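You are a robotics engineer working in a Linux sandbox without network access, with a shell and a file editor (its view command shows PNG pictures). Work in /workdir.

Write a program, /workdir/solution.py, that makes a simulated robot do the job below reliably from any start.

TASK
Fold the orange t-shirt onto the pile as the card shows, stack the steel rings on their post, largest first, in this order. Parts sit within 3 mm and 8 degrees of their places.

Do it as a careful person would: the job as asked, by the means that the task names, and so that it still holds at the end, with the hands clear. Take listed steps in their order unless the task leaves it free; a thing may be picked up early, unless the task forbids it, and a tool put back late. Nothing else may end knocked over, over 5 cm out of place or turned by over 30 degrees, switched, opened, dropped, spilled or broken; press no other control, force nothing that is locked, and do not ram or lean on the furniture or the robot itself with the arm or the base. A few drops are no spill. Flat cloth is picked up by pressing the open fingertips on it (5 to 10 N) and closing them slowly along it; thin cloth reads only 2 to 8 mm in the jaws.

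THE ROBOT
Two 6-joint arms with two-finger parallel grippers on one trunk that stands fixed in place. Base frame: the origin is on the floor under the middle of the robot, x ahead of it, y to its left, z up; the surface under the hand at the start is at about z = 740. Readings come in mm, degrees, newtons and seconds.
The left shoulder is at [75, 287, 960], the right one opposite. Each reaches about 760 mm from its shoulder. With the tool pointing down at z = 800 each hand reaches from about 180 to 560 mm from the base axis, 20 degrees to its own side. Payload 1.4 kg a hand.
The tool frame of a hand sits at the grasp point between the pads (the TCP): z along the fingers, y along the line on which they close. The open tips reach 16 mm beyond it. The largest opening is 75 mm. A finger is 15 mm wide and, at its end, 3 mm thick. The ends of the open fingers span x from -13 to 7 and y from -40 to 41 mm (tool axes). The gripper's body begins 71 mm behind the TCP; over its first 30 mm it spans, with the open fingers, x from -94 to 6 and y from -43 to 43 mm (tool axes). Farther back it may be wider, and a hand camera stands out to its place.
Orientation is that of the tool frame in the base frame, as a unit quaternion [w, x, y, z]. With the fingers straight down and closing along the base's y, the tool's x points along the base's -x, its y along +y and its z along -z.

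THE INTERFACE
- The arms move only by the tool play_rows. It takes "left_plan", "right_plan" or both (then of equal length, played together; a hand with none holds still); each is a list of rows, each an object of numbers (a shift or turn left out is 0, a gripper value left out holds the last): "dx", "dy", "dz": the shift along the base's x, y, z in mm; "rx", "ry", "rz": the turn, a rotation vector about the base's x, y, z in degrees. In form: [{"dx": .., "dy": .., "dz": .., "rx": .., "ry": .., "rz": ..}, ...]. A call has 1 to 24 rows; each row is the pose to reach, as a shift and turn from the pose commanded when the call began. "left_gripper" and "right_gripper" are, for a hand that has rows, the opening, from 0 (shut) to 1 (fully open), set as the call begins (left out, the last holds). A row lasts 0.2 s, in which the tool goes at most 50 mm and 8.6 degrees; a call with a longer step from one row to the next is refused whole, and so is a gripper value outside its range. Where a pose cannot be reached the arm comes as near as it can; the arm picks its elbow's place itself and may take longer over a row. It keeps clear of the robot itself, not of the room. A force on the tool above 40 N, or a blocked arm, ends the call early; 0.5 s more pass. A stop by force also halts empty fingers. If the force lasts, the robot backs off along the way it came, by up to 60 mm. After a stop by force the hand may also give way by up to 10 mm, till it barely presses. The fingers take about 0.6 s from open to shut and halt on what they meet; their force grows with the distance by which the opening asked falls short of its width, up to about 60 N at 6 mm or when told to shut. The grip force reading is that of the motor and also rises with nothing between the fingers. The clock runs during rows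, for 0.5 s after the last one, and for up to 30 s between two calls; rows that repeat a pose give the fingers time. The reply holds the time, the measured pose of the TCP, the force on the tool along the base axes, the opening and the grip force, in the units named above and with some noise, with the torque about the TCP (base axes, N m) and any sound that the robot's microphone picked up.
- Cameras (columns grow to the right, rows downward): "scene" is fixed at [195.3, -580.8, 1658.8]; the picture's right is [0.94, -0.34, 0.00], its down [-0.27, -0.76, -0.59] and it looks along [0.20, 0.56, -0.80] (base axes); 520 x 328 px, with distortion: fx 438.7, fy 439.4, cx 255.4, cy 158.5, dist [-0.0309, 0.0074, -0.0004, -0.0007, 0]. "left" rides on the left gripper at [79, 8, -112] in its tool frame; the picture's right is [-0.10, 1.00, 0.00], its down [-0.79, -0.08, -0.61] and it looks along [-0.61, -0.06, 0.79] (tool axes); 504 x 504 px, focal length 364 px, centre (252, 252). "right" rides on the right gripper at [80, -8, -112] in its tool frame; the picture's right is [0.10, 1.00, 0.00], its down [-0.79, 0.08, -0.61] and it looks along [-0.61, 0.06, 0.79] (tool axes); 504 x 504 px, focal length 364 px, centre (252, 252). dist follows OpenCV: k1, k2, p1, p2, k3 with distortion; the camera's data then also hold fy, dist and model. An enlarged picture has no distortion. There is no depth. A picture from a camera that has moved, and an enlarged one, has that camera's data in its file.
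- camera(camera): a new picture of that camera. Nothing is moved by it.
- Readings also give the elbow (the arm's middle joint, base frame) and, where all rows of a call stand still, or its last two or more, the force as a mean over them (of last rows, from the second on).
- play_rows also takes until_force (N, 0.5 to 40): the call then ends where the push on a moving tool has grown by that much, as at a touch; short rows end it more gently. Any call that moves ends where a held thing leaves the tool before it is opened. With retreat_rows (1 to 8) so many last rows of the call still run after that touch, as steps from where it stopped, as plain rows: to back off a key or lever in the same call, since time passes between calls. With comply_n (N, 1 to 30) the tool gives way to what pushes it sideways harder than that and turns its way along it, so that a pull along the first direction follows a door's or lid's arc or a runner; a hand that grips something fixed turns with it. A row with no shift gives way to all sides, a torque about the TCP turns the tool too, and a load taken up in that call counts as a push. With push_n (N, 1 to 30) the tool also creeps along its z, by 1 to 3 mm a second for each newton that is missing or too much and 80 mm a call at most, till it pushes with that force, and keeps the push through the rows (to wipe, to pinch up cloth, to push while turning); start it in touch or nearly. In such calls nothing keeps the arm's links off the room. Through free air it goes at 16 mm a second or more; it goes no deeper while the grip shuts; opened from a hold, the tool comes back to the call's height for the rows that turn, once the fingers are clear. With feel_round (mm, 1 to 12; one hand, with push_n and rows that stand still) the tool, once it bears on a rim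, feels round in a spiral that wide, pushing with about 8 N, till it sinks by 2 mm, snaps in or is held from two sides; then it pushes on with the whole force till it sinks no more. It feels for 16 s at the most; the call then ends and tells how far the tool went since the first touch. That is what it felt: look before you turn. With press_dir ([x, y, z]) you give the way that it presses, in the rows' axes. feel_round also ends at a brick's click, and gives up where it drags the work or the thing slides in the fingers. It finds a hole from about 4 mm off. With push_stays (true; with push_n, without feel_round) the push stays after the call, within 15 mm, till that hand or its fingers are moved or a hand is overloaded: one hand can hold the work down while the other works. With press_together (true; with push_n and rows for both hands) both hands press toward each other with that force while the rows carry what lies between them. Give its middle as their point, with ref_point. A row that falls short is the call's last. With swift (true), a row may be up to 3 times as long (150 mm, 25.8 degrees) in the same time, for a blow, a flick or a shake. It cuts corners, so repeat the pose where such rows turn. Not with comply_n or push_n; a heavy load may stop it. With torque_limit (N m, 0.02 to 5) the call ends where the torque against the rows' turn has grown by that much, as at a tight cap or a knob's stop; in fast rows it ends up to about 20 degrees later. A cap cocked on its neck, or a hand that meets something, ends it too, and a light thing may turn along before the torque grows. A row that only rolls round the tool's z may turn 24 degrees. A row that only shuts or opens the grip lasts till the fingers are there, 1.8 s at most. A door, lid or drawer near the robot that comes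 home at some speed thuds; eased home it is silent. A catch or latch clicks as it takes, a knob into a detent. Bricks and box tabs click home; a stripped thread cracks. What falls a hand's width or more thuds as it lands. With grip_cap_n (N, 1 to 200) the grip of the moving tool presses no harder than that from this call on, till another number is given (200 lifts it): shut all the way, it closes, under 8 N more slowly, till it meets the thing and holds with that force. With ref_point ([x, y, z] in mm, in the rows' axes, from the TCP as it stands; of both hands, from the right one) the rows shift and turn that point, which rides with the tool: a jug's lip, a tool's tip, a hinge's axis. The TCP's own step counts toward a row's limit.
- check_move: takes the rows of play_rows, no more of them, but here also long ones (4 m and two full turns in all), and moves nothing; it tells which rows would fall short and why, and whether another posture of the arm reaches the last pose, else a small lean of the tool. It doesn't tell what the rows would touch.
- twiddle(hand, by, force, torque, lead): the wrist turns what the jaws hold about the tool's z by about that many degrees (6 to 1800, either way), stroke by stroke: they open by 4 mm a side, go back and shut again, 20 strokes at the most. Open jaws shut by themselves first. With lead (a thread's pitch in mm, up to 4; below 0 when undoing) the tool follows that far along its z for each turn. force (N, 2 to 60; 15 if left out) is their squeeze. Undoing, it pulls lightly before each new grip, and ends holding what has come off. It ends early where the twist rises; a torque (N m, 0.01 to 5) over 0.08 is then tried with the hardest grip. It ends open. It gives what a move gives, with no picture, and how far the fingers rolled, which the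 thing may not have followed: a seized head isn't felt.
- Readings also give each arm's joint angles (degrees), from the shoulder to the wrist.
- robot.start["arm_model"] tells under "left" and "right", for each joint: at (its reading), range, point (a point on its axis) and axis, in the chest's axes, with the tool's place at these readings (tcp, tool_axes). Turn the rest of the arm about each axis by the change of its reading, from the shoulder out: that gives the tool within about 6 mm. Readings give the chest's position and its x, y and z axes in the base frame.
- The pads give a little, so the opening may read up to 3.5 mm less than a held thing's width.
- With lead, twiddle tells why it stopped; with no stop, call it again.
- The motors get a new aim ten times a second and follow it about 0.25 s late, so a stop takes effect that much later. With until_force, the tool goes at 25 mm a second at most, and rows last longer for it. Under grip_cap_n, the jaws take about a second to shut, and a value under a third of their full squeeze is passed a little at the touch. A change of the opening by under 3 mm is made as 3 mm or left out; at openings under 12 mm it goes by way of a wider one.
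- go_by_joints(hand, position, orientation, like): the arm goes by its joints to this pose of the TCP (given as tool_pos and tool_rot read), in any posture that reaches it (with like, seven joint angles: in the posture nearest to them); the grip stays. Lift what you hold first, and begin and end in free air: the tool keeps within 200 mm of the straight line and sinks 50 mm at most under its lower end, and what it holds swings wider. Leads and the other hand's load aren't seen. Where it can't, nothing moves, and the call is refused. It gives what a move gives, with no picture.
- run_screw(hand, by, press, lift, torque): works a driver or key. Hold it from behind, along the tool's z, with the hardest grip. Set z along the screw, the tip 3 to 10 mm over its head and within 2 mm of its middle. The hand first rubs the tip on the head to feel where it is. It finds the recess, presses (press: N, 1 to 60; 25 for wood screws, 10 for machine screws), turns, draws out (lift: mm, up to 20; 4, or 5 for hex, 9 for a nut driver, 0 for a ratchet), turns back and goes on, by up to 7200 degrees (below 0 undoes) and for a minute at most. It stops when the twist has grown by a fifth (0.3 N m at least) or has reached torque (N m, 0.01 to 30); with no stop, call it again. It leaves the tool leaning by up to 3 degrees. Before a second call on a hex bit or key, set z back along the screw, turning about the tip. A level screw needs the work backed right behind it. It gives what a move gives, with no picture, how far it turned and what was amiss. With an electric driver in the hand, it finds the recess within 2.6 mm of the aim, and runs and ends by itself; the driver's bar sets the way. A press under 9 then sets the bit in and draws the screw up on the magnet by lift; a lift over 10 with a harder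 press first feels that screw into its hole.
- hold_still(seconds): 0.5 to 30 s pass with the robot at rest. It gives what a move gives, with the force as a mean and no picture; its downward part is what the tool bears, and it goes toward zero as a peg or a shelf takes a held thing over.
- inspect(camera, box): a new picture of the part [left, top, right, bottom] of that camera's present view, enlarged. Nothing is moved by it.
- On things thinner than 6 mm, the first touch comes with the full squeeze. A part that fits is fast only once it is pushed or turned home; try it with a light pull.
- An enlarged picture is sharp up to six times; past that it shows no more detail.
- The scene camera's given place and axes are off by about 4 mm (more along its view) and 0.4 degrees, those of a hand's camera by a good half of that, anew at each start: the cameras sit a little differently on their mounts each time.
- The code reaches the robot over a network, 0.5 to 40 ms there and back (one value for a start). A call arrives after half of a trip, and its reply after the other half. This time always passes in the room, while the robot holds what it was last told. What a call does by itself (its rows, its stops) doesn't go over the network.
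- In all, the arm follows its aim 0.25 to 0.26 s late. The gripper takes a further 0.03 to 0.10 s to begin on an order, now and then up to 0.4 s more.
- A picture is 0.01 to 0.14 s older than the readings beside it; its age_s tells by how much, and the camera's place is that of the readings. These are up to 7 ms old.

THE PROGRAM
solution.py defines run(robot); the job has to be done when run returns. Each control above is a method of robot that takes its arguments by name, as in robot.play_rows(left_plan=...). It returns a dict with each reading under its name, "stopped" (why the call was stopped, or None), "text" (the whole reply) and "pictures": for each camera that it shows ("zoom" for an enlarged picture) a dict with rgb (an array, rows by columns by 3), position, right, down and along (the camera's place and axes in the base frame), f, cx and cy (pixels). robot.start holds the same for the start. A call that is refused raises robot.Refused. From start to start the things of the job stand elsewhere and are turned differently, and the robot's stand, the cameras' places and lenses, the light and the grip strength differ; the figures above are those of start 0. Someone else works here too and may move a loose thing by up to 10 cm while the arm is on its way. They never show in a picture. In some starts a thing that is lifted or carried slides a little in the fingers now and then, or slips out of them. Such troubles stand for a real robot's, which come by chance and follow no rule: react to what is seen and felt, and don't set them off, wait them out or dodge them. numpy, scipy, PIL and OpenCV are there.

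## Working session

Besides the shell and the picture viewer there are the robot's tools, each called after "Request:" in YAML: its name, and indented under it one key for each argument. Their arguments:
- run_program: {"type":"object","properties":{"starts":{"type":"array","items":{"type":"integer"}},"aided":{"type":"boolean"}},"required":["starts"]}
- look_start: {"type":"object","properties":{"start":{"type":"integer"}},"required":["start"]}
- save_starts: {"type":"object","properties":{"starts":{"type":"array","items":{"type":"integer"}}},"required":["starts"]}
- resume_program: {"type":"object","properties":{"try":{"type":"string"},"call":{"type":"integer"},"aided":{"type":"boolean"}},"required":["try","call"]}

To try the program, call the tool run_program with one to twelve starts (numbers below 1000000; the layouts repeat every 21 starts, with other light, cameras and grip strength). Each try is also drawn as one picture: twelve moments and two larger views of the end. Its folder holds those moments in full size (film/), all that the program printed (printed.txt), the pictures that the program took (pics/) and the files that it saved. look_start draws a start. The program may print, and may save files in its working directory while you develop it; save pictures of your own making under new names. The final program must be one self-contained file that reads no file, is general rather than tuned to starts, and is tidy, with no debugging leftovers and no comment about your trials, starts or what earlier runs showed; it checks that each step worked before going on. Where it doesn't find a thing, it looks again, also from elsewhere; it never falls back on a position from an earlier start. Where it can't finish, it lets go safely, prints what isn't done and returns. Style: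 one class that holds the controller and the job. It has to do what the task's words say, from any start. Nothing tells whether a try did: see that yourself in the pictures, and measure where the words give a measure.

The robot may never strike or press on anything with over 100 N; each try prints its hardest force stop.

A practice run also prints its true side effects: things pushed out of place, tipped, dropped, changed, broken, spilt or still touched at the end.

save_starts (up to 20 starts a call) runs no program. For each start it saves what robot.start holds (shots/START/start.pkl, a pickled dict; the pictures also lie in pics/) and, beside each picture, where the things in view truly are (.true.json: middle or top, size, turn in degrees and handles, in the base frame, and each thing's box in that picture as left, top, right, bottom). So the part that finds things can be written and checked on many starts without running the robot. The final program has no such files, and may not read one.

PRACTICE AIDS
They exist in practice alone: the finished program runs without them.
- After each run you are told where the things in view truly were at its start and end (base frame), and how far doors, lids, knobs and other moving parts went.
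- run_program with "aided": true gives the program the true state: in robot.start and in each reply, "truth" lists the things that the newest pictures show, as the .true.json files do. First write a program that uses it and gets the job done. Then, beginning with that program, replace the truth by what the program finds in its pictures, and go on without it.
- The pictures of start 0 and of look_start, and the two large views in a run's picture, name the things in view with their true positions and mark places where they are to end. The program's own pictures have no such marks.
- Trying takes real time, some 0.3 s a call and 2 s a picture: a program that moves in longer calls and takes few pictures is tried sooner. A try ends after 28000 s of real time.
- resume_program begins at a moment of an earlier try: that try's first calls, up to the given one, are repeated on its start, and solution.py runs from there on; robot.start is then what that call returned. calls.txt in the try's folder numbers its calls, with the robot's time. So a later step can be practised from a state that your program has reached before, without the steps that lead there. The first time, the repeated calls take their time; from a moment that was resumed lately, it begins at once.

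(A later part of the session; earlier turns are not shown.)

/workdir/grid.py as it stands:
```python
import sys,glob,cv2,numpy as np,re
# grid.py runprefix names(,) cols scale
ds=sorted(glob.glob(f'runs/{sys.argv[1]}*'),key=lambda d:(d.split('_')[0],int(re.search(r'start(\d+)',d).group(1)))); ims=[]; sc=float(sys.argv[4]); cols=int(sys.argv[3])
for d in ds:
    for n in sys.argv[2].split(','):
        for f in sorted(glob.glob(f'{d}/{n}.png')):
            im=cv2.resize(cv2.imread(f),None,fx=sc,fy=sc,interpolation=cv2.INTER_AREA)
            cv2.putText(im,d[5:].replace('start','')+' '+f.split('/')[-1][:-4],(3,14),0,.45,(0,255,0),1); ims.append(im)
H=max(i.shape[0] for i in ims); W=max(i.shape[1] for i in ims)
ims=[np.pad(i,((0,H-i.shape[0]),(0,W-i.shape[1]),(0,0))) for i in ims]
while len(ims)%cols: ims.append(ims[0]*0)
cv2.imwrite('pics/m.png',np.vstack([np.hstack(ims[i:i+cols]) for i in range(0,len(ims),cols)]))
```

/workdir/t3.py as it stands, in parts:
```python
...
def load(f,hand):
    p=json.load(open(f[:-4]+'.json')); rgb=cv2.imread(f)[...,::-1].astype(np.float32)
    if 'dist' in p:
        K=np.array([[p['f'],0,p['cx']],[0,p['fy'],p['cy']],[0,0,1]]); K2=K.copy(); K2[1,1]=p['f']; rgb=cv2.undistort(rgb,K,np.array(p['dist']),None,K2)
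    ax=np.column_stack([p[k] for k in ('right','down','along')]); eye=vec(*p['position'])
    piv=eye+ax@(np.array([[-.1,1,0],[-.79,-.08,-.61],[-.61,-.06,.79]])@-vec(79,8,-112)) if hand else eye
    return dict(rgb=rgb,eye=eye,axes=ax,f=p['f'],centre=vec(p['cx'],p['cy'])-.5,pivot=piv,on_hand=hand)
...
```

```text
truly, at the start (base frame, mm): orange t-shirt middle [412.0, 244.0, 742.0], its own corners (two of the hem, then the upper outer ends) [[181.0, 77.0, 742.0], [181.0, 410.0, 742.0], [527.0, 496.0, 743.0], [527.0, -8.0, 743.0]], the middle of its top edge [615.0, 244.0, 742.0], 100% lying open; large ballast ring middle [488.0, -303.0, 746.0], turned 11.0 degrees; medium ballast ring middle [598.0, -114.0, 746.0], turned 55.0 degrees; small ballast ring middle [600.0, -321.0, 746.0], turned -139.0 degrees; tiny ballast ring middle [522.0, -193.0, 746.0], turned 9.0 degrees; probe box middle [230.0, -410.0, 755.0], turned -87.0 degrees; gauge block box middle [320.0, -410.0, 754.0], turned -94.0 degrees; brown carton left bottom flap middle [250.0, -610.0, 748.0], turned to 0.0 degrees (shut 90.0, open 0.0); brown carton left wall middle [335.0, -610.0, 748.0], turned to 2.0 degrees (shut 90.0, open 0.0); brown carton front bottom flap middle [246.0, -645.0, 742.0], turned to 0.0 degrees (shut 90.0, open 0.0); load cell box middle [410.0, -410.0, 760.0], turned -85.0 degrees; brown carton middle [335.0, -645.0, 742.0], turned -90.0 degrees; folded orange t-shirt middle [289.0, -177.0, 771.0], turned -85.0 degrees; folded orange t-shirt middle [301.0, -170.0, 750.0], turned -88.0 degrees; brown carton left top flap middle [420.0, -610.0, 748.0], turned to 0.0 degrees (shut 90.0, open 0.0); brown carton front top flap middle [424.0, -645.0, 742.0], turned to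 0.0 degrees (shut 90.0, open 0.0)
truly, at the end (base frame, mm): orange t-shirt middle [291.0, -184.0, 794.0], its own corners (two of the hem, then the upper outer ends) [[384.0, -127.0, 788.0], [358.0, -233.0, 791.0], [308.0, -147.0, 798.0], [320.0, -246.0, 804.0]], the middle of its top edge [400.0, -167.0, 782.0], 26% lying open; large ballast ring middle [481.0, -132.0, 754.0], turned -26.0 degrees; medium ballast ring middle [480.0, -132.0, 766.0], turned -50.0 degrees; small ballast ring middle [480.0, -132.0, 778.0], turned -149.0 degrees; tiny ballast ring middle [480.0, -133.0, 790.0], turned -144.0 degrees; probe box middle [230.0, -410.0, 755.0], turned -87.0 degrees; gauge block box middle [320.0, -410.0, 754.0], turned -94.0 degrees; folded orange t-shirt middle [288.0, -177.0, 771.0], turned -85.0 degrees; load cell box middle [410.0, -410.0, 760.0], turned -85.0 degrees; address label middle [560.0, -430.0, 815.0], turned -90.0 degrees; brown carton left bottom flap middle [250.0, -610.0, 748.0], turned to 0.0 degrees (shut 90.0, open 0.0); brown carton left wall middle [335.0, -610.0, 748.0], turned to 2.0 degrees (shut 90.0, open 0.0); brown carton left top flap middle [420.0, -610.0, 748.0], turned to 0.0 degrees (shut 90.0, open 0.0); label feeder middle [586.0, -430.0, 777.0], turned -90.0 degrees; brown carton front bottom flap middle [246.0, -645.0, 742.0], turned to 0.0 degrees (shut 90.0, open 0.0); brown carton middle [335.0, -645.0, 742.0], turned -90.0 degrees
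truly, parts that move: brown carton left bottom flap turns from 90 (shut) to 0 (open) degrees: 0 at the start, 0 to 0 on the way, 0 at the end; brown carton left wall turns from 90 (shut) to 0 (open) degrees: 2 at the start, 2 to 2 on the way, 2 at the end; brown carton front bottom flap turns from 90 (shut) to 0 (open) degrees: 0 at the start, 0 to 0 on the way, 0 at the end; brown carton left top flap turns from 90 (shut) to 0 (open) degrees: 0 at the start, 0 to 0 on the way, 0 at the end; brown carton front top flap turns from 90 (shut) to 0 (open) degrees: 0 at the start, 0 to 0 on the way, 0 at the end; brown carton back bottom flap turns from 90 (shut) to 0 (open) degrees: 0 at the start, 0 to 0 on the way, 0 at the end; brown carton back wall turns from 90 (shut) to 0 (open) degrees: 178 at the start, 178 to 178 on the way, 178 at the end; brown carton back top flap turns from 90 (shut) to 0 (open) degrees: 0 at the start, 0 to 0 on the way, 0 at the end

start 5009: the program ran to its end; ended at 482 s after 303 calls; force stops 0; side effects: none; picture: runs/042_start5009/film.png
truly, at the start (base frame, mm): orange t-shirt middle [424.0, 227.0, 742.0], its own corners (two of the hem, then the upper outer ends) [[204.0, 46.0, 742.0], [182.0, 378.0, 742.0], [522.0, 487.0, 743.0], [555.0, -17.0, 743.0]], the middle of its top edge [626.0, 241.0, 742.0], 100% lying open; large ballast ring middle [491.0, -247.0, 746.0], turned -111.0 degrees; medium ballast ring middle [591.0, -194.0, 746.0], turned -174.0 degrees; small ballast ring middle [594.0, -306.0, 746.0], turned -123.0 degrees; tiny ballast ring middle [520.0, -316.0, 746.0], turned -101.0 degrees; folded orange t-shirt middle [293.0, -240.0, 771.0], turned -88.0 degrees; folded orange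 t-shirt middle [303.0, -235.0, 750.0], turned -91.0 degrees; load cell box middle [410.0, -460.0, 760.0], turned -85.0 degrees; gauge block box middle [320.0, -460.0, 754.0], turned -94.0 degrees; probe box middle [230.0, -460.0, 755.0], turned -87.0 degrees; address label middle [560.0, -480.0, 815.0], turned -90.0 degrees; label feeder middle [586.0, -480.0, 777.0], turned -90.0 degrees; folding card middle [748.0, -222.0, 834.0], turned -91.0 degrees
truly, at the end (base frame, mm): orange t-shirt middle [288.0, -246.0, 796.0], its own corners (two of the hem, then the upper outer ends) [[384.0, -193.0, 792.0], [368.0, -290.0, 787.0], [313.0, -185.0, 792.0], [309.0, -300.0, 808.0]], the middle of its top edge [386.0, -221.0, 783.0], 24% lying open; large ballast ring middle [481.0, -182.0, 754.0], turned -41.0 degrees; medium ballast ring middle [480.0, -182.0, 766.0], turned 132.0 degrees; small ballast ring middle [480.0, -183.0, 778.0], turned -151.0 degrees; tiny ballast ring middle [480.0, -183.0, 790.0], turned -84.0 degrees; folded orange t-shirt middle [292.0, -240.0, 771.0], turned -88.0 degrees; folded orange t-shirt middle [303.0, -235.0, 750.0], turned -91.0 degrees; probe box middle [230.0, -460.0, 755.0], turned -87.0 degrees; gauge block box middle [320.0, -460.0, 754.0], turned -94.0 degrees; load cell box middle [410.0, -460.0, 760.0], turned -85.0 degrees; address label middle [560.0, -480.0, 815.0], turned -90.0 degrees; brown carton left bottom flap middle [250.0, -660.0, 748.0], turned to 0.0 degrees (shut 90.0, open 0.0); brown carton left wall middle [335.0, -660.0, 748.0], turned to 2.0 degrees (shut 90.0, open 0.0); label feeder middle [586.0, -480.0, 777.0], turned -90.0 degrees; brown carton left top flap middle [420.0, -660.0, 748.0], turned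 to 0.0 degrees (shut 90.0, open 0.0); brown carton front bottom flap middle [246.0, -695.0, 742.0], turned to 0.0 degrees (shut 90.0, open 0.0)
truly, parts that move: brown carton left bottom flap turns from 90 (shut) to 0 (open) degrees: 0 at the start, 0 to 0 on the way, 0 at the end; brown carton left wall turns from 90 (shut) to 0 (open) degrees: 2 at the start, 2 to 2 on the way, 2 at the end; brown carton left top flap turns from 90 (shut) to 0 (open) degrees: 0 at the start, 0 to 0 on the way, 0 at the end; brown carton front bottom flap turns from 90 (shut) to 0 (open) degrees: 0 at the start, 0 to 0 on the way, 0 at the end; brown carton front top flap turns from 90 (shut) to 0 (open) degrees: 0 at the start, 0 to 0 on the way, 0 at the end

start 5010: the program ran to its end; ended at 575 s after 338 calls; force stops 0; side effects: none; picture: runs/042_start5010/film.png
truly, at the start (base frame, mm): orange t-shirt middle [418.0, 310.0, 742.0], its own corners (two of the hem, then the upper outer ends) [[199.0, 127.0, 742.0], [175.0, 460.0, 742.0], [514.0, 571.0, 743.0], [551.0, 67.0, 743.0]], the middle of its top edge [620.0, 325.0, 742.0], 100% lying open; large ballast ring middle [514.0, -241.0, 746.0], turned -34.0 degrees; medium ballast ring middle [600.0, -14.0, 746.0], turned 71.0 degrees; small ballast ring middle [494.0, -150.0, 746.0], turned 54.0 degrees; tiny ballast ring middle [592.0, -126.0, 746.0], turned 91.0 degrees; probe box middle [230.0, -360.0, 755.0], turned -87.0 degrees; brown carton left bottom flap middle [250.0, -560.0, 748.0], turned to 0.0 degrees (shut 90.0, open 0.0); gauge block box middle [320.0, -360.0, 754.0], turned -94.0 degrees; brown carton left wall middle [335.0, -560.0, 748.0], turned to 2.0 degrees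 (shut 90.0, open 0.0); brown carton front bottom flap middle [246.0, -595.0, 742.0], turned to 0.0 degrees (shut 90.0, open 0.0); brown carton middle [335.0, -595.0, 742.0], turned -90.0 degrees; load cell box middle [410.0, -360.0, 760.0], turned -85.0 degrees; folded orange t-shirt middle [284.0, -126.0, 771.0], turned -90.0 degrees; brown carton left top flap middle [420.0, -560.0, 748.0], turned to 0.0 degrees (shut 90.0, open 0.0); folded orange t-shirt middle [294.0, -123.0, 750.0], turned -92.0 degrees; brown carton front top flap middle [424.0, -595.0, 742.0], turned to 0.0 degrees (shut 90.0, open 0.0)
truly, at the end (base frame, mm): orange t-shirt middle [278.0, -123.0, 795.0], its own corners (two of the hem, then the upper outer ends) [[372.0, -84.0, 789.0], [359.0, -173.0, 787.0], [289.0, -60.0, 796.0], [316.0, -149.0, 801.0]], the middle of its top edge [381.0, -119.0, 798.0], 24% lying open; large ballast ring middle [480.0, -82.0, 754.0], turned -135.0 degrees; medium ballast ring middle [480.0, -82.0, 766.0], turned -114.0 degrees; small ballast ring middle [480.0, -82.0, 778.0], turned -95.0 degrees; tiny ballast ring middle [480.0, -82.0, 790.0], turned -76.0 degrees; probe box middle [230.0, -360.0, 755.0], turned -87.0 degrees; gauge block box middle [320.0, -360.0, 754.0], turned -94.0 degrees; load cell box middle [410.0, -360.0, 760.0], turned -85.0 degrees; folded orange t-shirt middle [283.0, -126.0, 771.0], turned -90.0 degrees; folded orange t-shirt middle [294.0, -123.0, 750.0], turned -92.0 degrees; brown carton left bottom flap middle [250.0, -560.0, 748.0], turned to 0.0 degrees (shut 90.0, open 0.0); brown carton left wall middle [335.0, -560.0, 748.0], turned to 2.0 degrees (shut 90.0, open 0.0); address label middle [560.0, -380.0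, 815.0], turned -90.0 degrees; brown carton front bottom flap middle [246.0, -595.0, 742.0], turned to 0.0 degrees (shut 90.0, open 0.0); brown carton left top flap middle [420.0, -560.0, 748.0], turned to 0.0 degrees (shut 90.0, open 0.0); brown carton middle [335.0, -595.0, 742.0], turned -90.0 degrees
truly, parts that move: brown carton left bottom flap turns from 90 (shut) to 0 (open) degrees: 0 at the start, 0 to 0 on the way, 0 at the end; brown carton left wall turns from 90 (shut) to 0 (open) degrees: 2 at the start, 2 to 2 on the way, 2 at the end; brown carton front bottom flap turns from 90 (shut) to 0 (open) degrees: 0 at the start, 0 to 0 on the way, 0 at the end; brown carton left top flap turns from 90 (shut) to 0 (open) degrees: 0 at the start, 0 to 0 on the way, 0 at the end; brown carton front top flap turns from 90 (shut) to 0 (open) degrees: 0 at the start, 0 to 0 on the way, 0 at the end; brown carton back bottom flap turns from 90 (shut) to 0 (open) degrees: 0 at the start, 0 to 0 on the way, 0 at the end; brown carton back wall turns from 90 (shut) to 0 (open) degrees: 178 at the start, 178 to 178 on the way, 178 at the end; brown carton back top flap turns from 90 (shut) to 0 (open) degrees: 0 at the start, 0 to 0 on the way, 0 at the end

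start 5012: the program ran to its end; ended at 590 s after 350 calls; force stops 0; side effects: none; picture: runs/042_start5012/film.png
truly, at the start (base frame, mm): orange t-shirt middle [409.0, 222.0, 742.0], its own corners (two of the hem, then the upper outer ends) [[189.0, 40.0, 742.0], [167.0, 373.0, 742.0], [507.0, 481.0, 743.0], [540.0, -23.0, 743.0]], the middle of its top edge [611.0, 235.0, 742.0], 100% lying open; large ballast ring middle [552.0, -105.0, 746.0], turned 111.0 degrees; medium ballast ring middle [530.0, -307.0, 746.0], turned 14.0 degrees; small ballast ring middle [604.0, -298.0, 746.0], turned 34.0 degrees; tiny ballast ring middle [606.0, -206.0, 746.0], turned -111.0 degrees; probe box middle [230.0, -410.0, 755.0], turned -87.0 degrees; gauge block box middle [320.0, -410.0, 754.0], turned -94.0 degrees; brown carton left bottom flap middle [250.0, -610.0, 748.0], turned to 0.0 degrees (shut 90.0, open 0.0); brown carton left wall middle [335.0, -610.0, 748.0], turned to 2.0 degrees (shut 90.0, open 0.0); brown carton front bottom flap middle [246.0, -645.0, 742.0], turned to 0.0 degrees (shut 90.0, open 0.0); load cell box middle [410.0, -410.0, 760.0], turned -85.0 degrees; brown carton middle [335.0, -645.0, 742.0], turned -90.0 degrees; brown carton left top flap middle [420.0, -610.0, 748.0], turned to 0.0 degrees (shut 90.0, open 0.0); folded orange t-shirt middle [290.0, -202.0, 771.0], turned -89.0 degrees; folded orange t-shirt middle [300.0, -198.0, 750.0], turned -92.0 degrees; brown carton front top flap middle [424.0, -645.0, 742.0], turned to 0.0 degrees (shut 90.0, open 0.0)
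truly, at the end (base frame, mm): orange t-shirt middle [277.0, -214.0, 796.0], its own corners (two of the hem, then the upper outer ends) [[343.0, -151.0, 787.0], [373.0, -239.0, 788.0], [325.0, -185.0, 792.0], [311.0, -253.0, 802.0]], the middle of its top edge [376.0, -215.0, 790.0], 24% lying open; large ballast ring middle [479.0, -132.0, 754.0], turned -6.0 degrees; medium ballast ring middle [480.0, -132.0, 766.0], turned -57.0 degrees; small ballast ring middle [480.0, -131.0, 778.0], turned -43.0 degrees; tiny ballast ring middle [480.0, -132.0, 790.0], turned -178.0 degrees; probe box middle [230.0, -410.0, 755.0], turned -87.0 degrees; folded orange t-shirt middle [290.0, -202.0, 771.0], turned -89.0 degrees; gauge block box middle [320.0, -410.0, 754.0], turned -94.0 degrees; folded orange t-shirt middle [300.0, -198.0, 750.0], turned -92.0 degrees; load cell box middle [410.0, -410.0, 760.0], turned -85.0 degrees; address label middle [560.0, -430.0, 815.0], turned -90.0 degrees; brown carton left bottom flap middle [250.0, -610.0, 748.0], turned to 0.0 degrees (shut 90.0, open 0.0); brown carton left wall middle [335.0, -610.0, 748.0], turned to 2.0 degrees (shut 90.0, open 0.0); label feeder middle [586.0, -430.0, 777.0], turned -90.0 degrees; brown carton left top flap middle [420.0, -610.0, 748.0], turned to 0.0 degrees (shut 90.0, open 0.0); brown carton front bottom flap middle [246.0, -645.0, 742.0], turned to 0.0 degrees (shut 90.0, open 0.0)
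truly, parts that move: brown carton left bottom flap turns from 90 (shut) to 0 (open) degrees: 0 at the start, 0 to 0 on the way, 0 at the end; brown carton left wall turns from 90 (shut) to 0 (open) degrees: 2 at the start, 2 to 2 on the way, 2 at the end; brown carton front bottom flap turns from 90 (shut) to 0 (open) degrees: 0 at the start, 0 to 0 on the way, 0 at the end; brown carton left top flap turns from 90 (shut) to 0 (open) degrees: 0 at the start, 0 to 0 on the way, 0 at the end; brown carton front top flap turns from 90 (shut) to 0 (open) degrees: 0 at the start, 0 to 0 on the way, 0 at the end; brown carton back bottom flap turns from 90 (shut) to 0 (open) degrees: 0 at the start, 0 to 0 on the way, 0 at the end; brown carton back wall turns from 90 (shut) to 0 (open) degrees: 178 at the start, 178 to 178 on the way, 178 at the end

start 5014: the program ran to its end; ended at 567 s after 335 calls; force stops 0; side effects: none; picture: runs/042_start5014/film.png
truly, at the start (base frame, mm): orange t-shirt middle [435.0, 259.0, 742.0], its own corners (two of the hem, then the upper outer ends) [[214.0, 78.0, 742.0], [193.0, 410.0, 742.0], [534.0, 518.0, 743.0], [566.0, 14.0, 743.0]], the middle of its top edge [637.0, 271.0, 742.0], 100% lying open; large ballast ring middle [538.0, -285.0, 746.0], turned -8.0 degrees; medium ballast ring middle [595.0, -79.0, 746.0], turned -169.0 degrees; small ballast ring middle [619.0, -290.0, 746.0], turned -112.0 degrees; tiny ballast ring middle [569.0, -181.0, 746.0], turned 118.0 degrees; probe box middle [230.0, -410.0, 755.0], turned -87.0 degrees; gauge block box middle [320.0, -410.0, 754.0], turned -94.0 degrees; brown carton left bottom flap middle [250.0, -610.0, 748.0], turned to 0.0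 degrees (shut 90.0, open 0.0); brown carton left wall middle [335.0, -610.0, 748.0], turned to 2.0 degrees (shut 90.0, open 0.0); brown carton front bottom flap middle [246.0, -645.0, 742.0], turned to 0.0 degrees (shut 90.0, open 0.0); load cell box middle [410.0, -410.0, 760.0], turned -85.0 degrees; brown carton middle [335.0, -645.0, 742.0], turned -90.0 degrees; brown carton left top flap middle [420.0, -610.0, 748.0], turned to 0.0 degrees (shut 90.0, open 0.0); brown carton front top flap middle [424.0, -645.0, 742.0], turned to 0.0 degrees (shut 90.0, open 0.0); folded orange t-shirt middle [297.0, -204.0, 771.0], turned -89.0 degrees; address label middle [560.0, -430.0, 815.0], turned -90.0 degrees
truly, at the end (base frame, mm): orange t-shirt middle [300.0, -197.0, 795.0], its own corners (two of the hem, then the upper outer ends) [[384.0, -137.0, 787.0], [366.0, -243.0, 786.0], [363.0, -157.0, 792.0], [311.0, -267.0, 800.0]], the middle of its top edge [398.0, -194.0, 783.0], 24% lying open; large ballast ring middle [480.0, -132.0, 754.0], turned 10.0 degrees; medium ballast ring middle [480.0, -131.0, 766.0], turned 39.0 degrees; small ballast ring middle [480.0, -131.0, 778.0], turned -141.0 degrees; tiny ballast ring middle [480.0, -132.0, 790.0], turned -133.0 degrees; probe box middle [230.0, -410.0, 755.0], turned -87.0 degrees; gauge block box middle [320.0, -410.0, 754.0], turned -94.0 degrees; folded orange t-shirt middle [297.0, -203.0, 771.0], turned -89.0 degrees; folded orange t-shirt middle [307.0, -200.0, 750.0], turned -92.0 degrees; load cell box middle [410.0, -410.0, 760.0], turned -85.0 degrees; address label middle [560.0, -430.0, 815.0], turned -90.0 degrees; brown carton left bottom flap middle [250.0, -610.0, 748.0], turned to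 0.0 degrees (shut 90.0, open 0.0); brown carton left wall middle [335.0, -610.0, 748.0], turned to 2.0 degrees (shut 90.0, open 0.0); brown carton left top flap middle [420.0, -610.0, 748.0], turned to 0.0 degrees (shut 90.0, open 0.0); brown carton front bottom flap middle [246.0, -645.0, 742.0], turned to 0.0 degrees (shut 90.0, open 0.0); label feeder middle [586.0, -430.0, 777.0], turned -90.0 degrees
truly, parts that move: brown carton left bottom flap turns from 90 (shut) to 0 (open) degrees: 0 at the start, 0 to 0 on the way, 0 at the end; brown carton left wall turns from 90 (shut) to 0 (open) degrees: 2 at the start, 2 to 2 on the way, 2 at the end; brown carton front bottom flap turns from 90 (shut) to 0 (open) degrees: 0 at the start, 0 to 0 on the way, 0 at the end; brown carton left top flap turns from 90 (shut) to 0 (open) degrees: 0 at the start, 0 to 0 on the way, 0 at the end; brown carton front top flap turns from 90 (shut) to 0 (open) degrees: 0 at the start, 0 to 0 on the way, 0 at the end; brown carton back bottom flap turns from 90 (shut) to 0 (open) degrees: 0 at the start, 0 to 0 on the way, 0 at the end; brown carton back wall turns from 90 (shut) to 0 (open) degrees: 178 at the start, 178 to 178 on the way, 178 at the end

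start 5017: the program ran to its end; ended at 694 s after 396 calls; force stops 0; side effects: none; picture: runs/042_start5017/film.png
truly, at the start (base frame, mm): orange t-shirt middle [415.0, 208.0, 742.0], its own corners (two of the hem, then the upper outer ends) [[191.0, 32.0, 742.0], [177.0, 365.0, 742.0], [519.0, 465.0, 743.0], [540.0, -39.0, 743.0]], the middle of its top edge [618.0, 217.0, 742.0], 100% lying open; large ballast ring middle [540.0, -295.0, 746.0], turned -19.0 degrees; medium ballast ring middle [658.0, -5.0, 746.0], turned -61.0 degrees; small ballast ring middle [620.0, -196.0, 746.0], turned 16.0 degrees; tiny ballast ring middle [490.0, -411.0, 746.0], turned -135.0 degrees; folded orange t-shirt middle [305.0, -255.0, 771.0], turned -84.0 degrees; folded orange t-shirt middle [317.0, -246.0, 750.0], turned -86.0 degrees; gauge block box middle [320.0, -460.0, 754.0], turned -94.0 degrees; load cell box middle [410.0, -460.0, 760.0], turned -85.0 degrees; probe box middle [230.0, -460.0, 755.0], turned -87.0 degrees; address label middle [560.0, -480.0, 815.0], turned -90.0 degrees; label feeder middle [586.0, -480.0, 777.0], turned -90.0 degrees; folding card middle [739.0, -205.0, 834.0], turned -90.0 degrees
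truly, at the end (base frame, mm): orange t-shirt middle [286.0, -264.0, 795.0], its own corners (two of the hem, then the upper outer ends) [[377.0, -186.0, 791.0], [377.0, -302.0, 787.0], [312.0, -212.0, 798.0], [318.0, -280.0, 793.0]], the middle of its top edge [388.0, -240.0, 787.0], 25% lying open; large ballast ring middle [481.0, -182.0, 754.0], turned -104.0 degrees; medium ballast ring middle [480.0, -183.0, 766.0], turned -176.0 degrees; small ballast ring middle [480.0, -183.0, 778.0], turned -40.0 degrees; tiny ballast ring middle [480.0, -182.0, 790.0], turned -112.0 degrees; folded orange t-shirt middle [305.0, -255.0, 771.0], turned -84.0 degrees; folded orange t-shirt middle [317.0, -246.0, 750.0], turned -86.0 degrees; probe box middle [230.0, -460.0, 755.0], turned -87.0 degrees; gauge block box middle [320.0, -460.0, 754.0], turned -94.0 degrees; load cell box middle [410.0, -460.0, 760.0], turned -85.0 degrees; address label middle [560.0, -480.0, 815.0], turned -90.0 degrees; brown carton left bottom flap middle [250.0, -660.0, 748.0], turned to 0.0 degrees (shut 90.0, open 0.0); label feeder middle [586.0, -480.0, 777.0], turned -90.0 degrees; brown carton left wall middle [335.0, -660.0, 748.0], turned to 2.0 degrees (shut 90.0, open 0.0); brown carton left top flap middle [420.0, -660.0, 748.0], turned to 0.0 degrees (shut 90.0, open 0.0)
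truly, parts that move: brown carton left wall turns from 90 (shut) to 0 (open) degrees: 2 at the start, 2 to 2 on the way, 2 at the end; brown carton left top flap turns from 90 (shut) to 0 (open) degrees: 0 at the start, 0 to 0 on the way, 0 at the end; brown carton left bottom flap turns from 90 (shut) to 0 (open) degrees: 0 at the start, 0 to 0 on the way, 0 at the end; brown carton front top flap turns from 90 (shut) to 0 (open) degrees: 0 at the start, 0 to 0 on the way, 0 at the end
```

```bash
cd /workdir; cp -r src src_042; python3 grid.py 042 res0 4 1.1; cat runs/042*/printed.txt; grep -h -E "END|STOP" runs/042*/log.txt; for d in runs/042*; do echo $d $(grep -E "^ ?\[.*(hang_up|swing_round)" $d/log.txt | sed -E 's/.*-> //; s/\| o.*//' | tr '\n' ' ') pats $(grep " pat " $d/log.txt | sed -E 's/.*-> //; s/\| o.*//' | tr '\n' ' '); done
```

```text
END 535.4 2892.982216835022
STOP 108 stopped in row 1 (left hand): the held thing left the tool; the commanded pose is now the measured one
END 559.5 2906.621788740158
END 652.5 3214.6294181346893
END 606.1 3032.4203321933746
END 608.5 3021.829316139221
STOP 109 stopped in row 1 (right hand): the held thing left the tool; the commanded pose is now the measured one
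END 567.0 2969.430531024933
END 482.1 2760.1554419994354
END 575.3 3042.6819541454315
END 589.7 2916.281784772873
STOP 260 stopped in row 6 (right hand): the held thing left the tool; the commanded pose is now the measured one
END 567.0 2883.6841266155243
END 693.9 3287.6513879299164
END 565.1 3161.982938528061
runs/042_start20 ([285.4 226.6 -7.4] 236.6 86.0) ([396.5 212.2 -7.4] [ 46.2 -46.2] 101.3) pats 4.2 6.0 3.3 4.6 2.3
runs/042_start5000 ([281.2 233.3 -7.9] 244.6 88.4) ([392.1 217.9 -7.9] [ 54. -54.] 109.0) pats 10.1 10.8 5.9 5.7 8.3
runs/042_start5002 ([280.3 224.1 -8.3] 241.6 84.0) ([391.1 207.9 -8.3] [ 51.3 -51.3] 109.0) pats 6.7 4.5 5.7 6.3 4.6
runs/042_start5003 ([290.2 198.4 -5.8] 234.0 87.1) ([401.7 187.2 -5.8] [ 61.8 -61.8] 96.0) pats 14.2 7.8 9.1 8.7 8.6
runs/042_start5005 ([281.4 228.5 -3.8] 238.2 88.7) ([393.1 221.1 -3.8] [ 49.8 -49.8] 104.3) pats 5.6 8.3 -0.9 5.5 3.5
runs/042_start5007 ([285.7 231.1 -10.5] 236.2 88.0) ([395.8 210.6 -10.5] [ 48.8 -48.8] 100.4) pats 6.9 4.6 2.3 5.3 4.9
runs/042_start5009 ([280.9 228.4 -8.9] 242.2 86.3) ([391.6 211. -8.9] [ 47.8 -47.8] 109.0) pats 9.0 7.1 6.7 5.0 6.9
runs/042_start5010 ([272.4 218.8 -3.3] 237.7 84.5) ([384.3 212.3 -3.3] [ 47.9 -47.9] 103.4) pats 10.4 8.8 8.1 10.1 8.3
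runs/042_start5012 ([292.4 198.4 0.3] 242.0 88.4) ([404.4 199. 0.3] [ 60.1 -60.1] 109.0) pats 8.9 6.5 5.3 5.9 6.4
runs/042_start5014 ([280.3 189.8 7.4] 240.8 84.9) ([391.4 204.2 7.4] [ 51.7 -51.7] 109.0) pats 10.0 10.7 5.7 8.4 5.6
runs/042_start5017 ([280. 220.9 -8.4] 239.0 88.0) ([390.8 204.6 -8.4] [ 47.3 -47.3] 106.0) pats 6.6 3.4 6.6 6.6 7.4
runs/042_start5019 ([272.4 205.4 0.6] 248.0 86.9) ([384.4 206.6 0.6] [ 60.4 -60.4] 109.0) pats 9.6 9.0 4.9 6.4 4.1
```

View /workdir/pics/m.png

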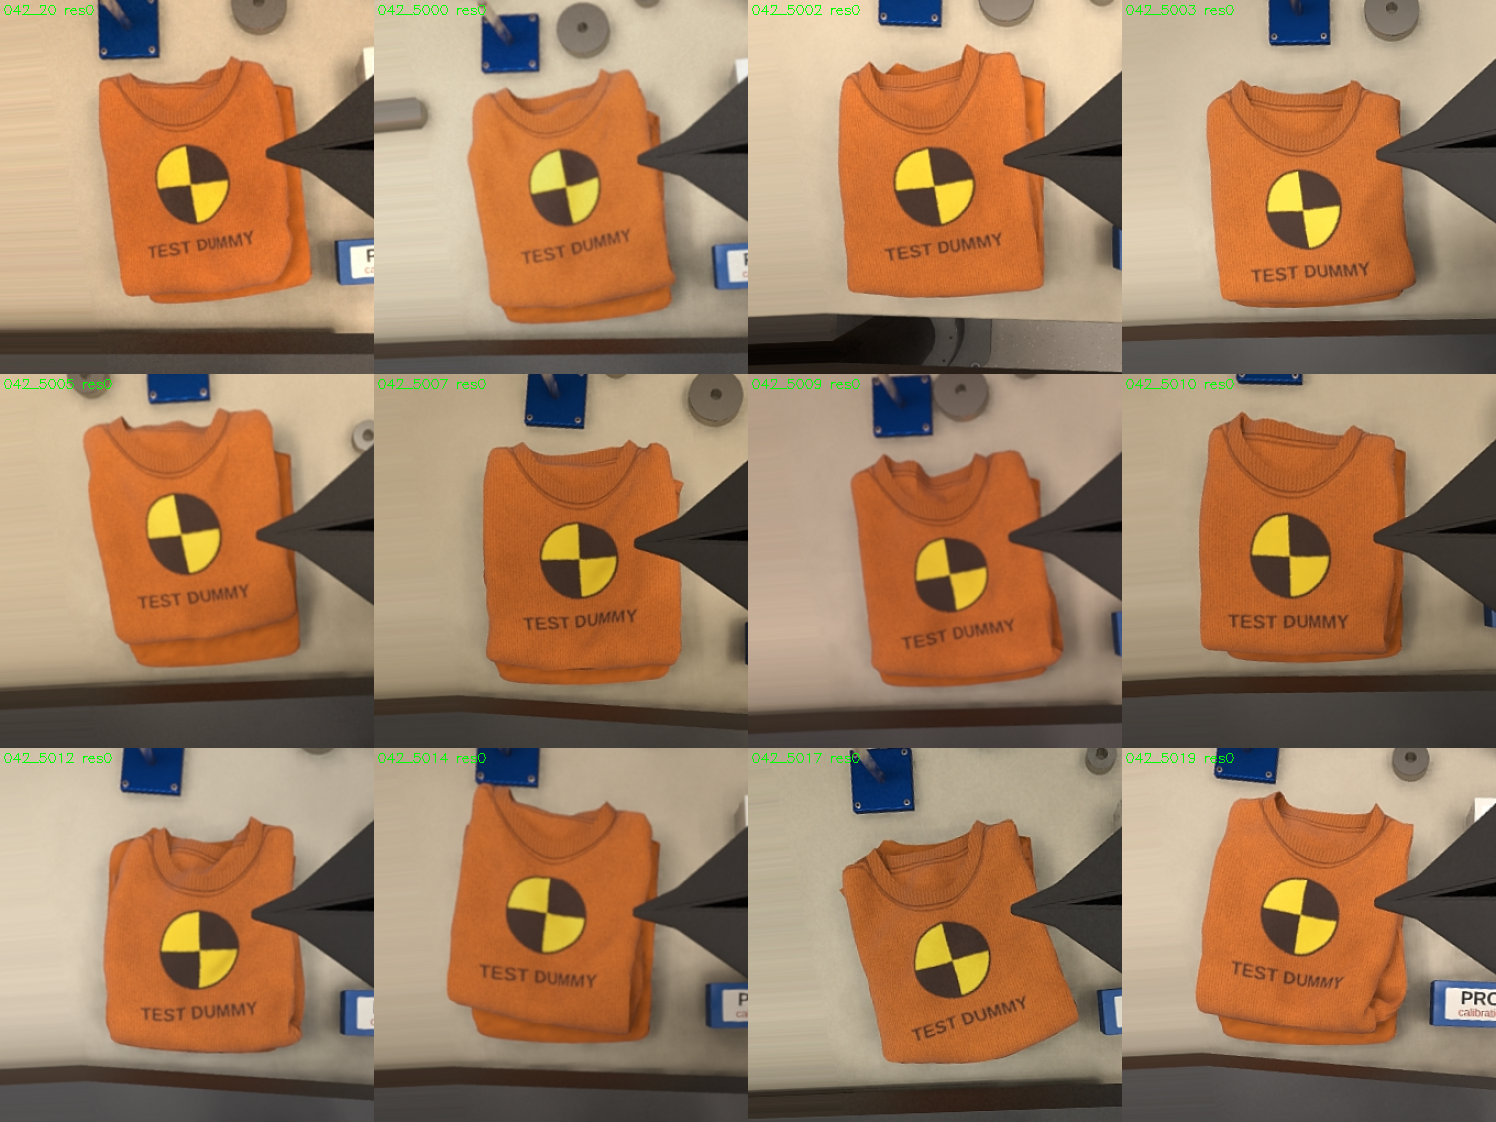

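```bash
cd /workdir; cat > tr.py <<'E'
import pickle,glob,sys,numpy as np
np.set_printoptions(precision=0,suppress=True,linewidth=200)
first=True
for run in sys.argv[1:]:
  for d in sorted(glob.glob(f'runs/{run}_start*')):
    for f in sorted(glob.glob(d+'/v*_right.pkl'))[::-1]:
        v=pickle.load(open(f,'rb')); T=v['truth'] or []
        t=[t for t in T if t['name']=='orange t-shirt']; p=[t for t in T if t['name'].startswith('folded') and t['centre'][2]>765]
        if t and p: break
    else: continue
    t,p=t[0],p[0]
    if first: print(t); print(p); first=False
    a=np.radians(p['yaw']+90); R=np.array([[np.cos(a),-np.sin(a)],[np.sin(a),np.cos(a)]]); L=lambda x:(np.array(x)[...,:2]-p['centre'][:2])@R
    C=L(t['corners']); print(d[5:],'centre',L(t['centre']),t['centre'][2],'size',t.get('size'),'yaw',t.get('yaw'),p['yaw'],'cmean',C.mean(0),'fold',np.sort(C[:,0])[:2],'neck',L(t['neck']),'top',t['top_z'])
E
python3 tr.py 037 041; ls runs/042_start5005/film runs/042_start5005/pics | head -70 | tr '\n' ' '
```

```text
{'name': 'orange t-shirt', 'centre': [305.0, -149.0, 794.0], 'corners': [[207.0, -238.0, 805.0], [406.0, -234.0, 799.0], [414.0, -63.0, 793.0], [223.0, -60.0, 795.0]], 'top_z': 814.0, 'own_corners': [[404.0, -97.0, 794.0], [385.0, -204.0, 787.0], [321.0, -109.0, 789.0], [332.0, -205.0, 802.0]], 'lies_open': 0.28, 'neck': [414.0, -156.0, 780.0]}
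{'name': 'folded orange t-shirt', 'centre': [300.0, -141.0, 771.0], 'size': [189.0, 229.0, 21.0], 'yaw': -90.0, 'tilt': 0, 'foot_top_z': [761.0, 782.0]}
037_start3027 centre [ 5. -8.] 794.0 size None yaw None -90.0 cmean [12. -8.] fold [-93. -77.] neck [114. -15.] top 814.0
037_start3064 centre [-4. -9.] 795.0 size None yaw None -84.0 cmean [ 6. -6.] fold [-93. -77.] neck [98.  5.] top 817.0
037_start3070 centre [-3.  6.] 796.0 size None yaw None -87.0 cmean [5. 6.] fold [-96. -92.] neck [108.   8.] top 815.0
037_start3092 centre [-5. -9.] 795.0 size None yaw None -88.0 cmean [ 2. -7.] fold [-91. -89.] neck [96. -6.] top 820.0
037_start3116 centre [27.  2.] 796.0 size None yaw None -91.0 cmean [31. -0.] fold [-68. -53.] neck [122.   7.] top 823.0
037_start3129 centre [0. 3.] 795.0 size None yaw None -87.0 cmean [ 3. -1.] fold [-91. -81.] neck [102.  -2.] top 816.0
037_start3157 centre [-2.  5.] 796.0 size None yaw None -88.0 cmean [4. 6.] fold [-96. -80.] neck [101.  11.] top 817.0
037_start3182 centre [-6. -3.] 797.0 size None yaw None -88.0 cmean [ 2. -2.] fold [-91. -84.] neck [91.  7.] top 818.0
037_start3205 centre [-1. -9.] 797.0 size None yaw None -89.0 cmean [12. -8.] fold [-84. -64.] neck [80. -6.] top 820.0
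037_start3229 centre [-4.  6.] 796.0 size None yaw None -89.0 cmean [0. 5.] fold [-95. -84.] neck [103.  11.] top 819.0
037_start3252 centre [ 1. -3.] 796.0 size None yaw None -96.0 cmean [ 8. -4.] fold [-79. -70.] neck [107.   4.] top 819.0
037_start3256 centre [-3.  3.] 796.0 size None yaw None -91.0 cmean [ 7. 11.] fold [-98. -91.] neck [89. 15.] top 821.0
041_start3294 centre [ -9. -19.] 792.0 size None yaw None -96.0 cmean [  7. -18.] fold [-96. -88.] neck [ 76. -10.] top 817.0
041_start3300 centre [4. 0.] 795.0 size None yaw None -90.0 cmean [12. -2.] fold [-83. -83.] neck [109.  -4.] top 816.0
041_start3331 centre [-14.  -8.] 794.0 size None yaw None -89.0 cmean [-2. -6.] fold [-108.  -88.] neck [87. -7.] top 818.0
041_start3346 centre [-21.  11.] 797.0 size None yaw None -88.0 cmean [-7. 14.] fold [-102.  -98.] neck [67. 15.] top 824.0
041_start3362 centre [-4. -7.] 794.0 size None yaw None -86.0 cmean [-2. -6.] fold [-99. -74.] neck [101.   7.] top 815.0
041_start3385 centre [0. 8.] 795.0 size None yaw None -87.0 cmean [ 9. 10.] fold [-92. -83.] neck [107.  17.] top 814.0
041_start3407 centre [-24. -19.] 794.0 size None yaw None -88.0 cmean [ -6. -11.] fold [-103.  -85.] neck [ 48. -13.] top 821.0
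041_start3431 centre [-17.  -7.] 796.0 size None yaw None -90.0 cmean [ -2. -12.] fold [-105.  -84.] neck [71. 13.] top 817.0
041_start3455 centre [-12.  -4.] 795.0 size None yaw None -88.0 cmean [ 3. -2.] fold [-106.  -76.] neck [91.  7.] top 816.0
041_start3481 centre [-14.  11.] 793.0 size None yaw None -89.0 cmean [-11.  10.] fold [-104.  -94.] neck [92. 15.] top 816.0
041_start3505 centre [-20. -12.] 797.0 size None yaw None -84.0 cmean [-15.  -6.] fold [-103. -101.] neck [75. 15.] top 821.0
041_start3508 centre [-6. -7.] 795.0 size None yaw None -91.0 cmean [  9. -13.] fold [-107.  -64.] neck [82. 28.] top 818.0
runs/042_start5005/film: 00_0s.png 01_26s.png 02_57s.png 03_83s.png 04_108s.png 05_139s.png 06_189s.png 07_238s.png 08_306s.png 09_380s.png 10_496s.png 11_609s.png  runs/042_start5005/pics: 000_left.json 000_left.png 000_right.json 000_right.png 000_scene.json 000_scene.png 004_right.json 004_right.png 006_right.json 006_right.png 010_zoom.json 010_zoom.png 014_left.json 014_left.png 017_left.json 017_left.png 022_left.json 022_left.png 035_left.json 035_left.png 039_left.json 039_left.png 052_left.json 052_left.png 064_left.json 064_left.png 074_left.json 074_left.png 075_right.json 075_right.png 078_left.json 078_left.png 079_right.json 079_right.png 090_left.json 090_left.png 091_right.json 091_right.png 100_left.json 100_left.png 112_left.json 112_left.png 115_right.json 115_right.png 120_right.json 120_right.png 128_left.json 128_left.png 129_right.json 129_right.png 133_left.json 133_left.png 134_right.json 134_right.png 141_left.json 
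```

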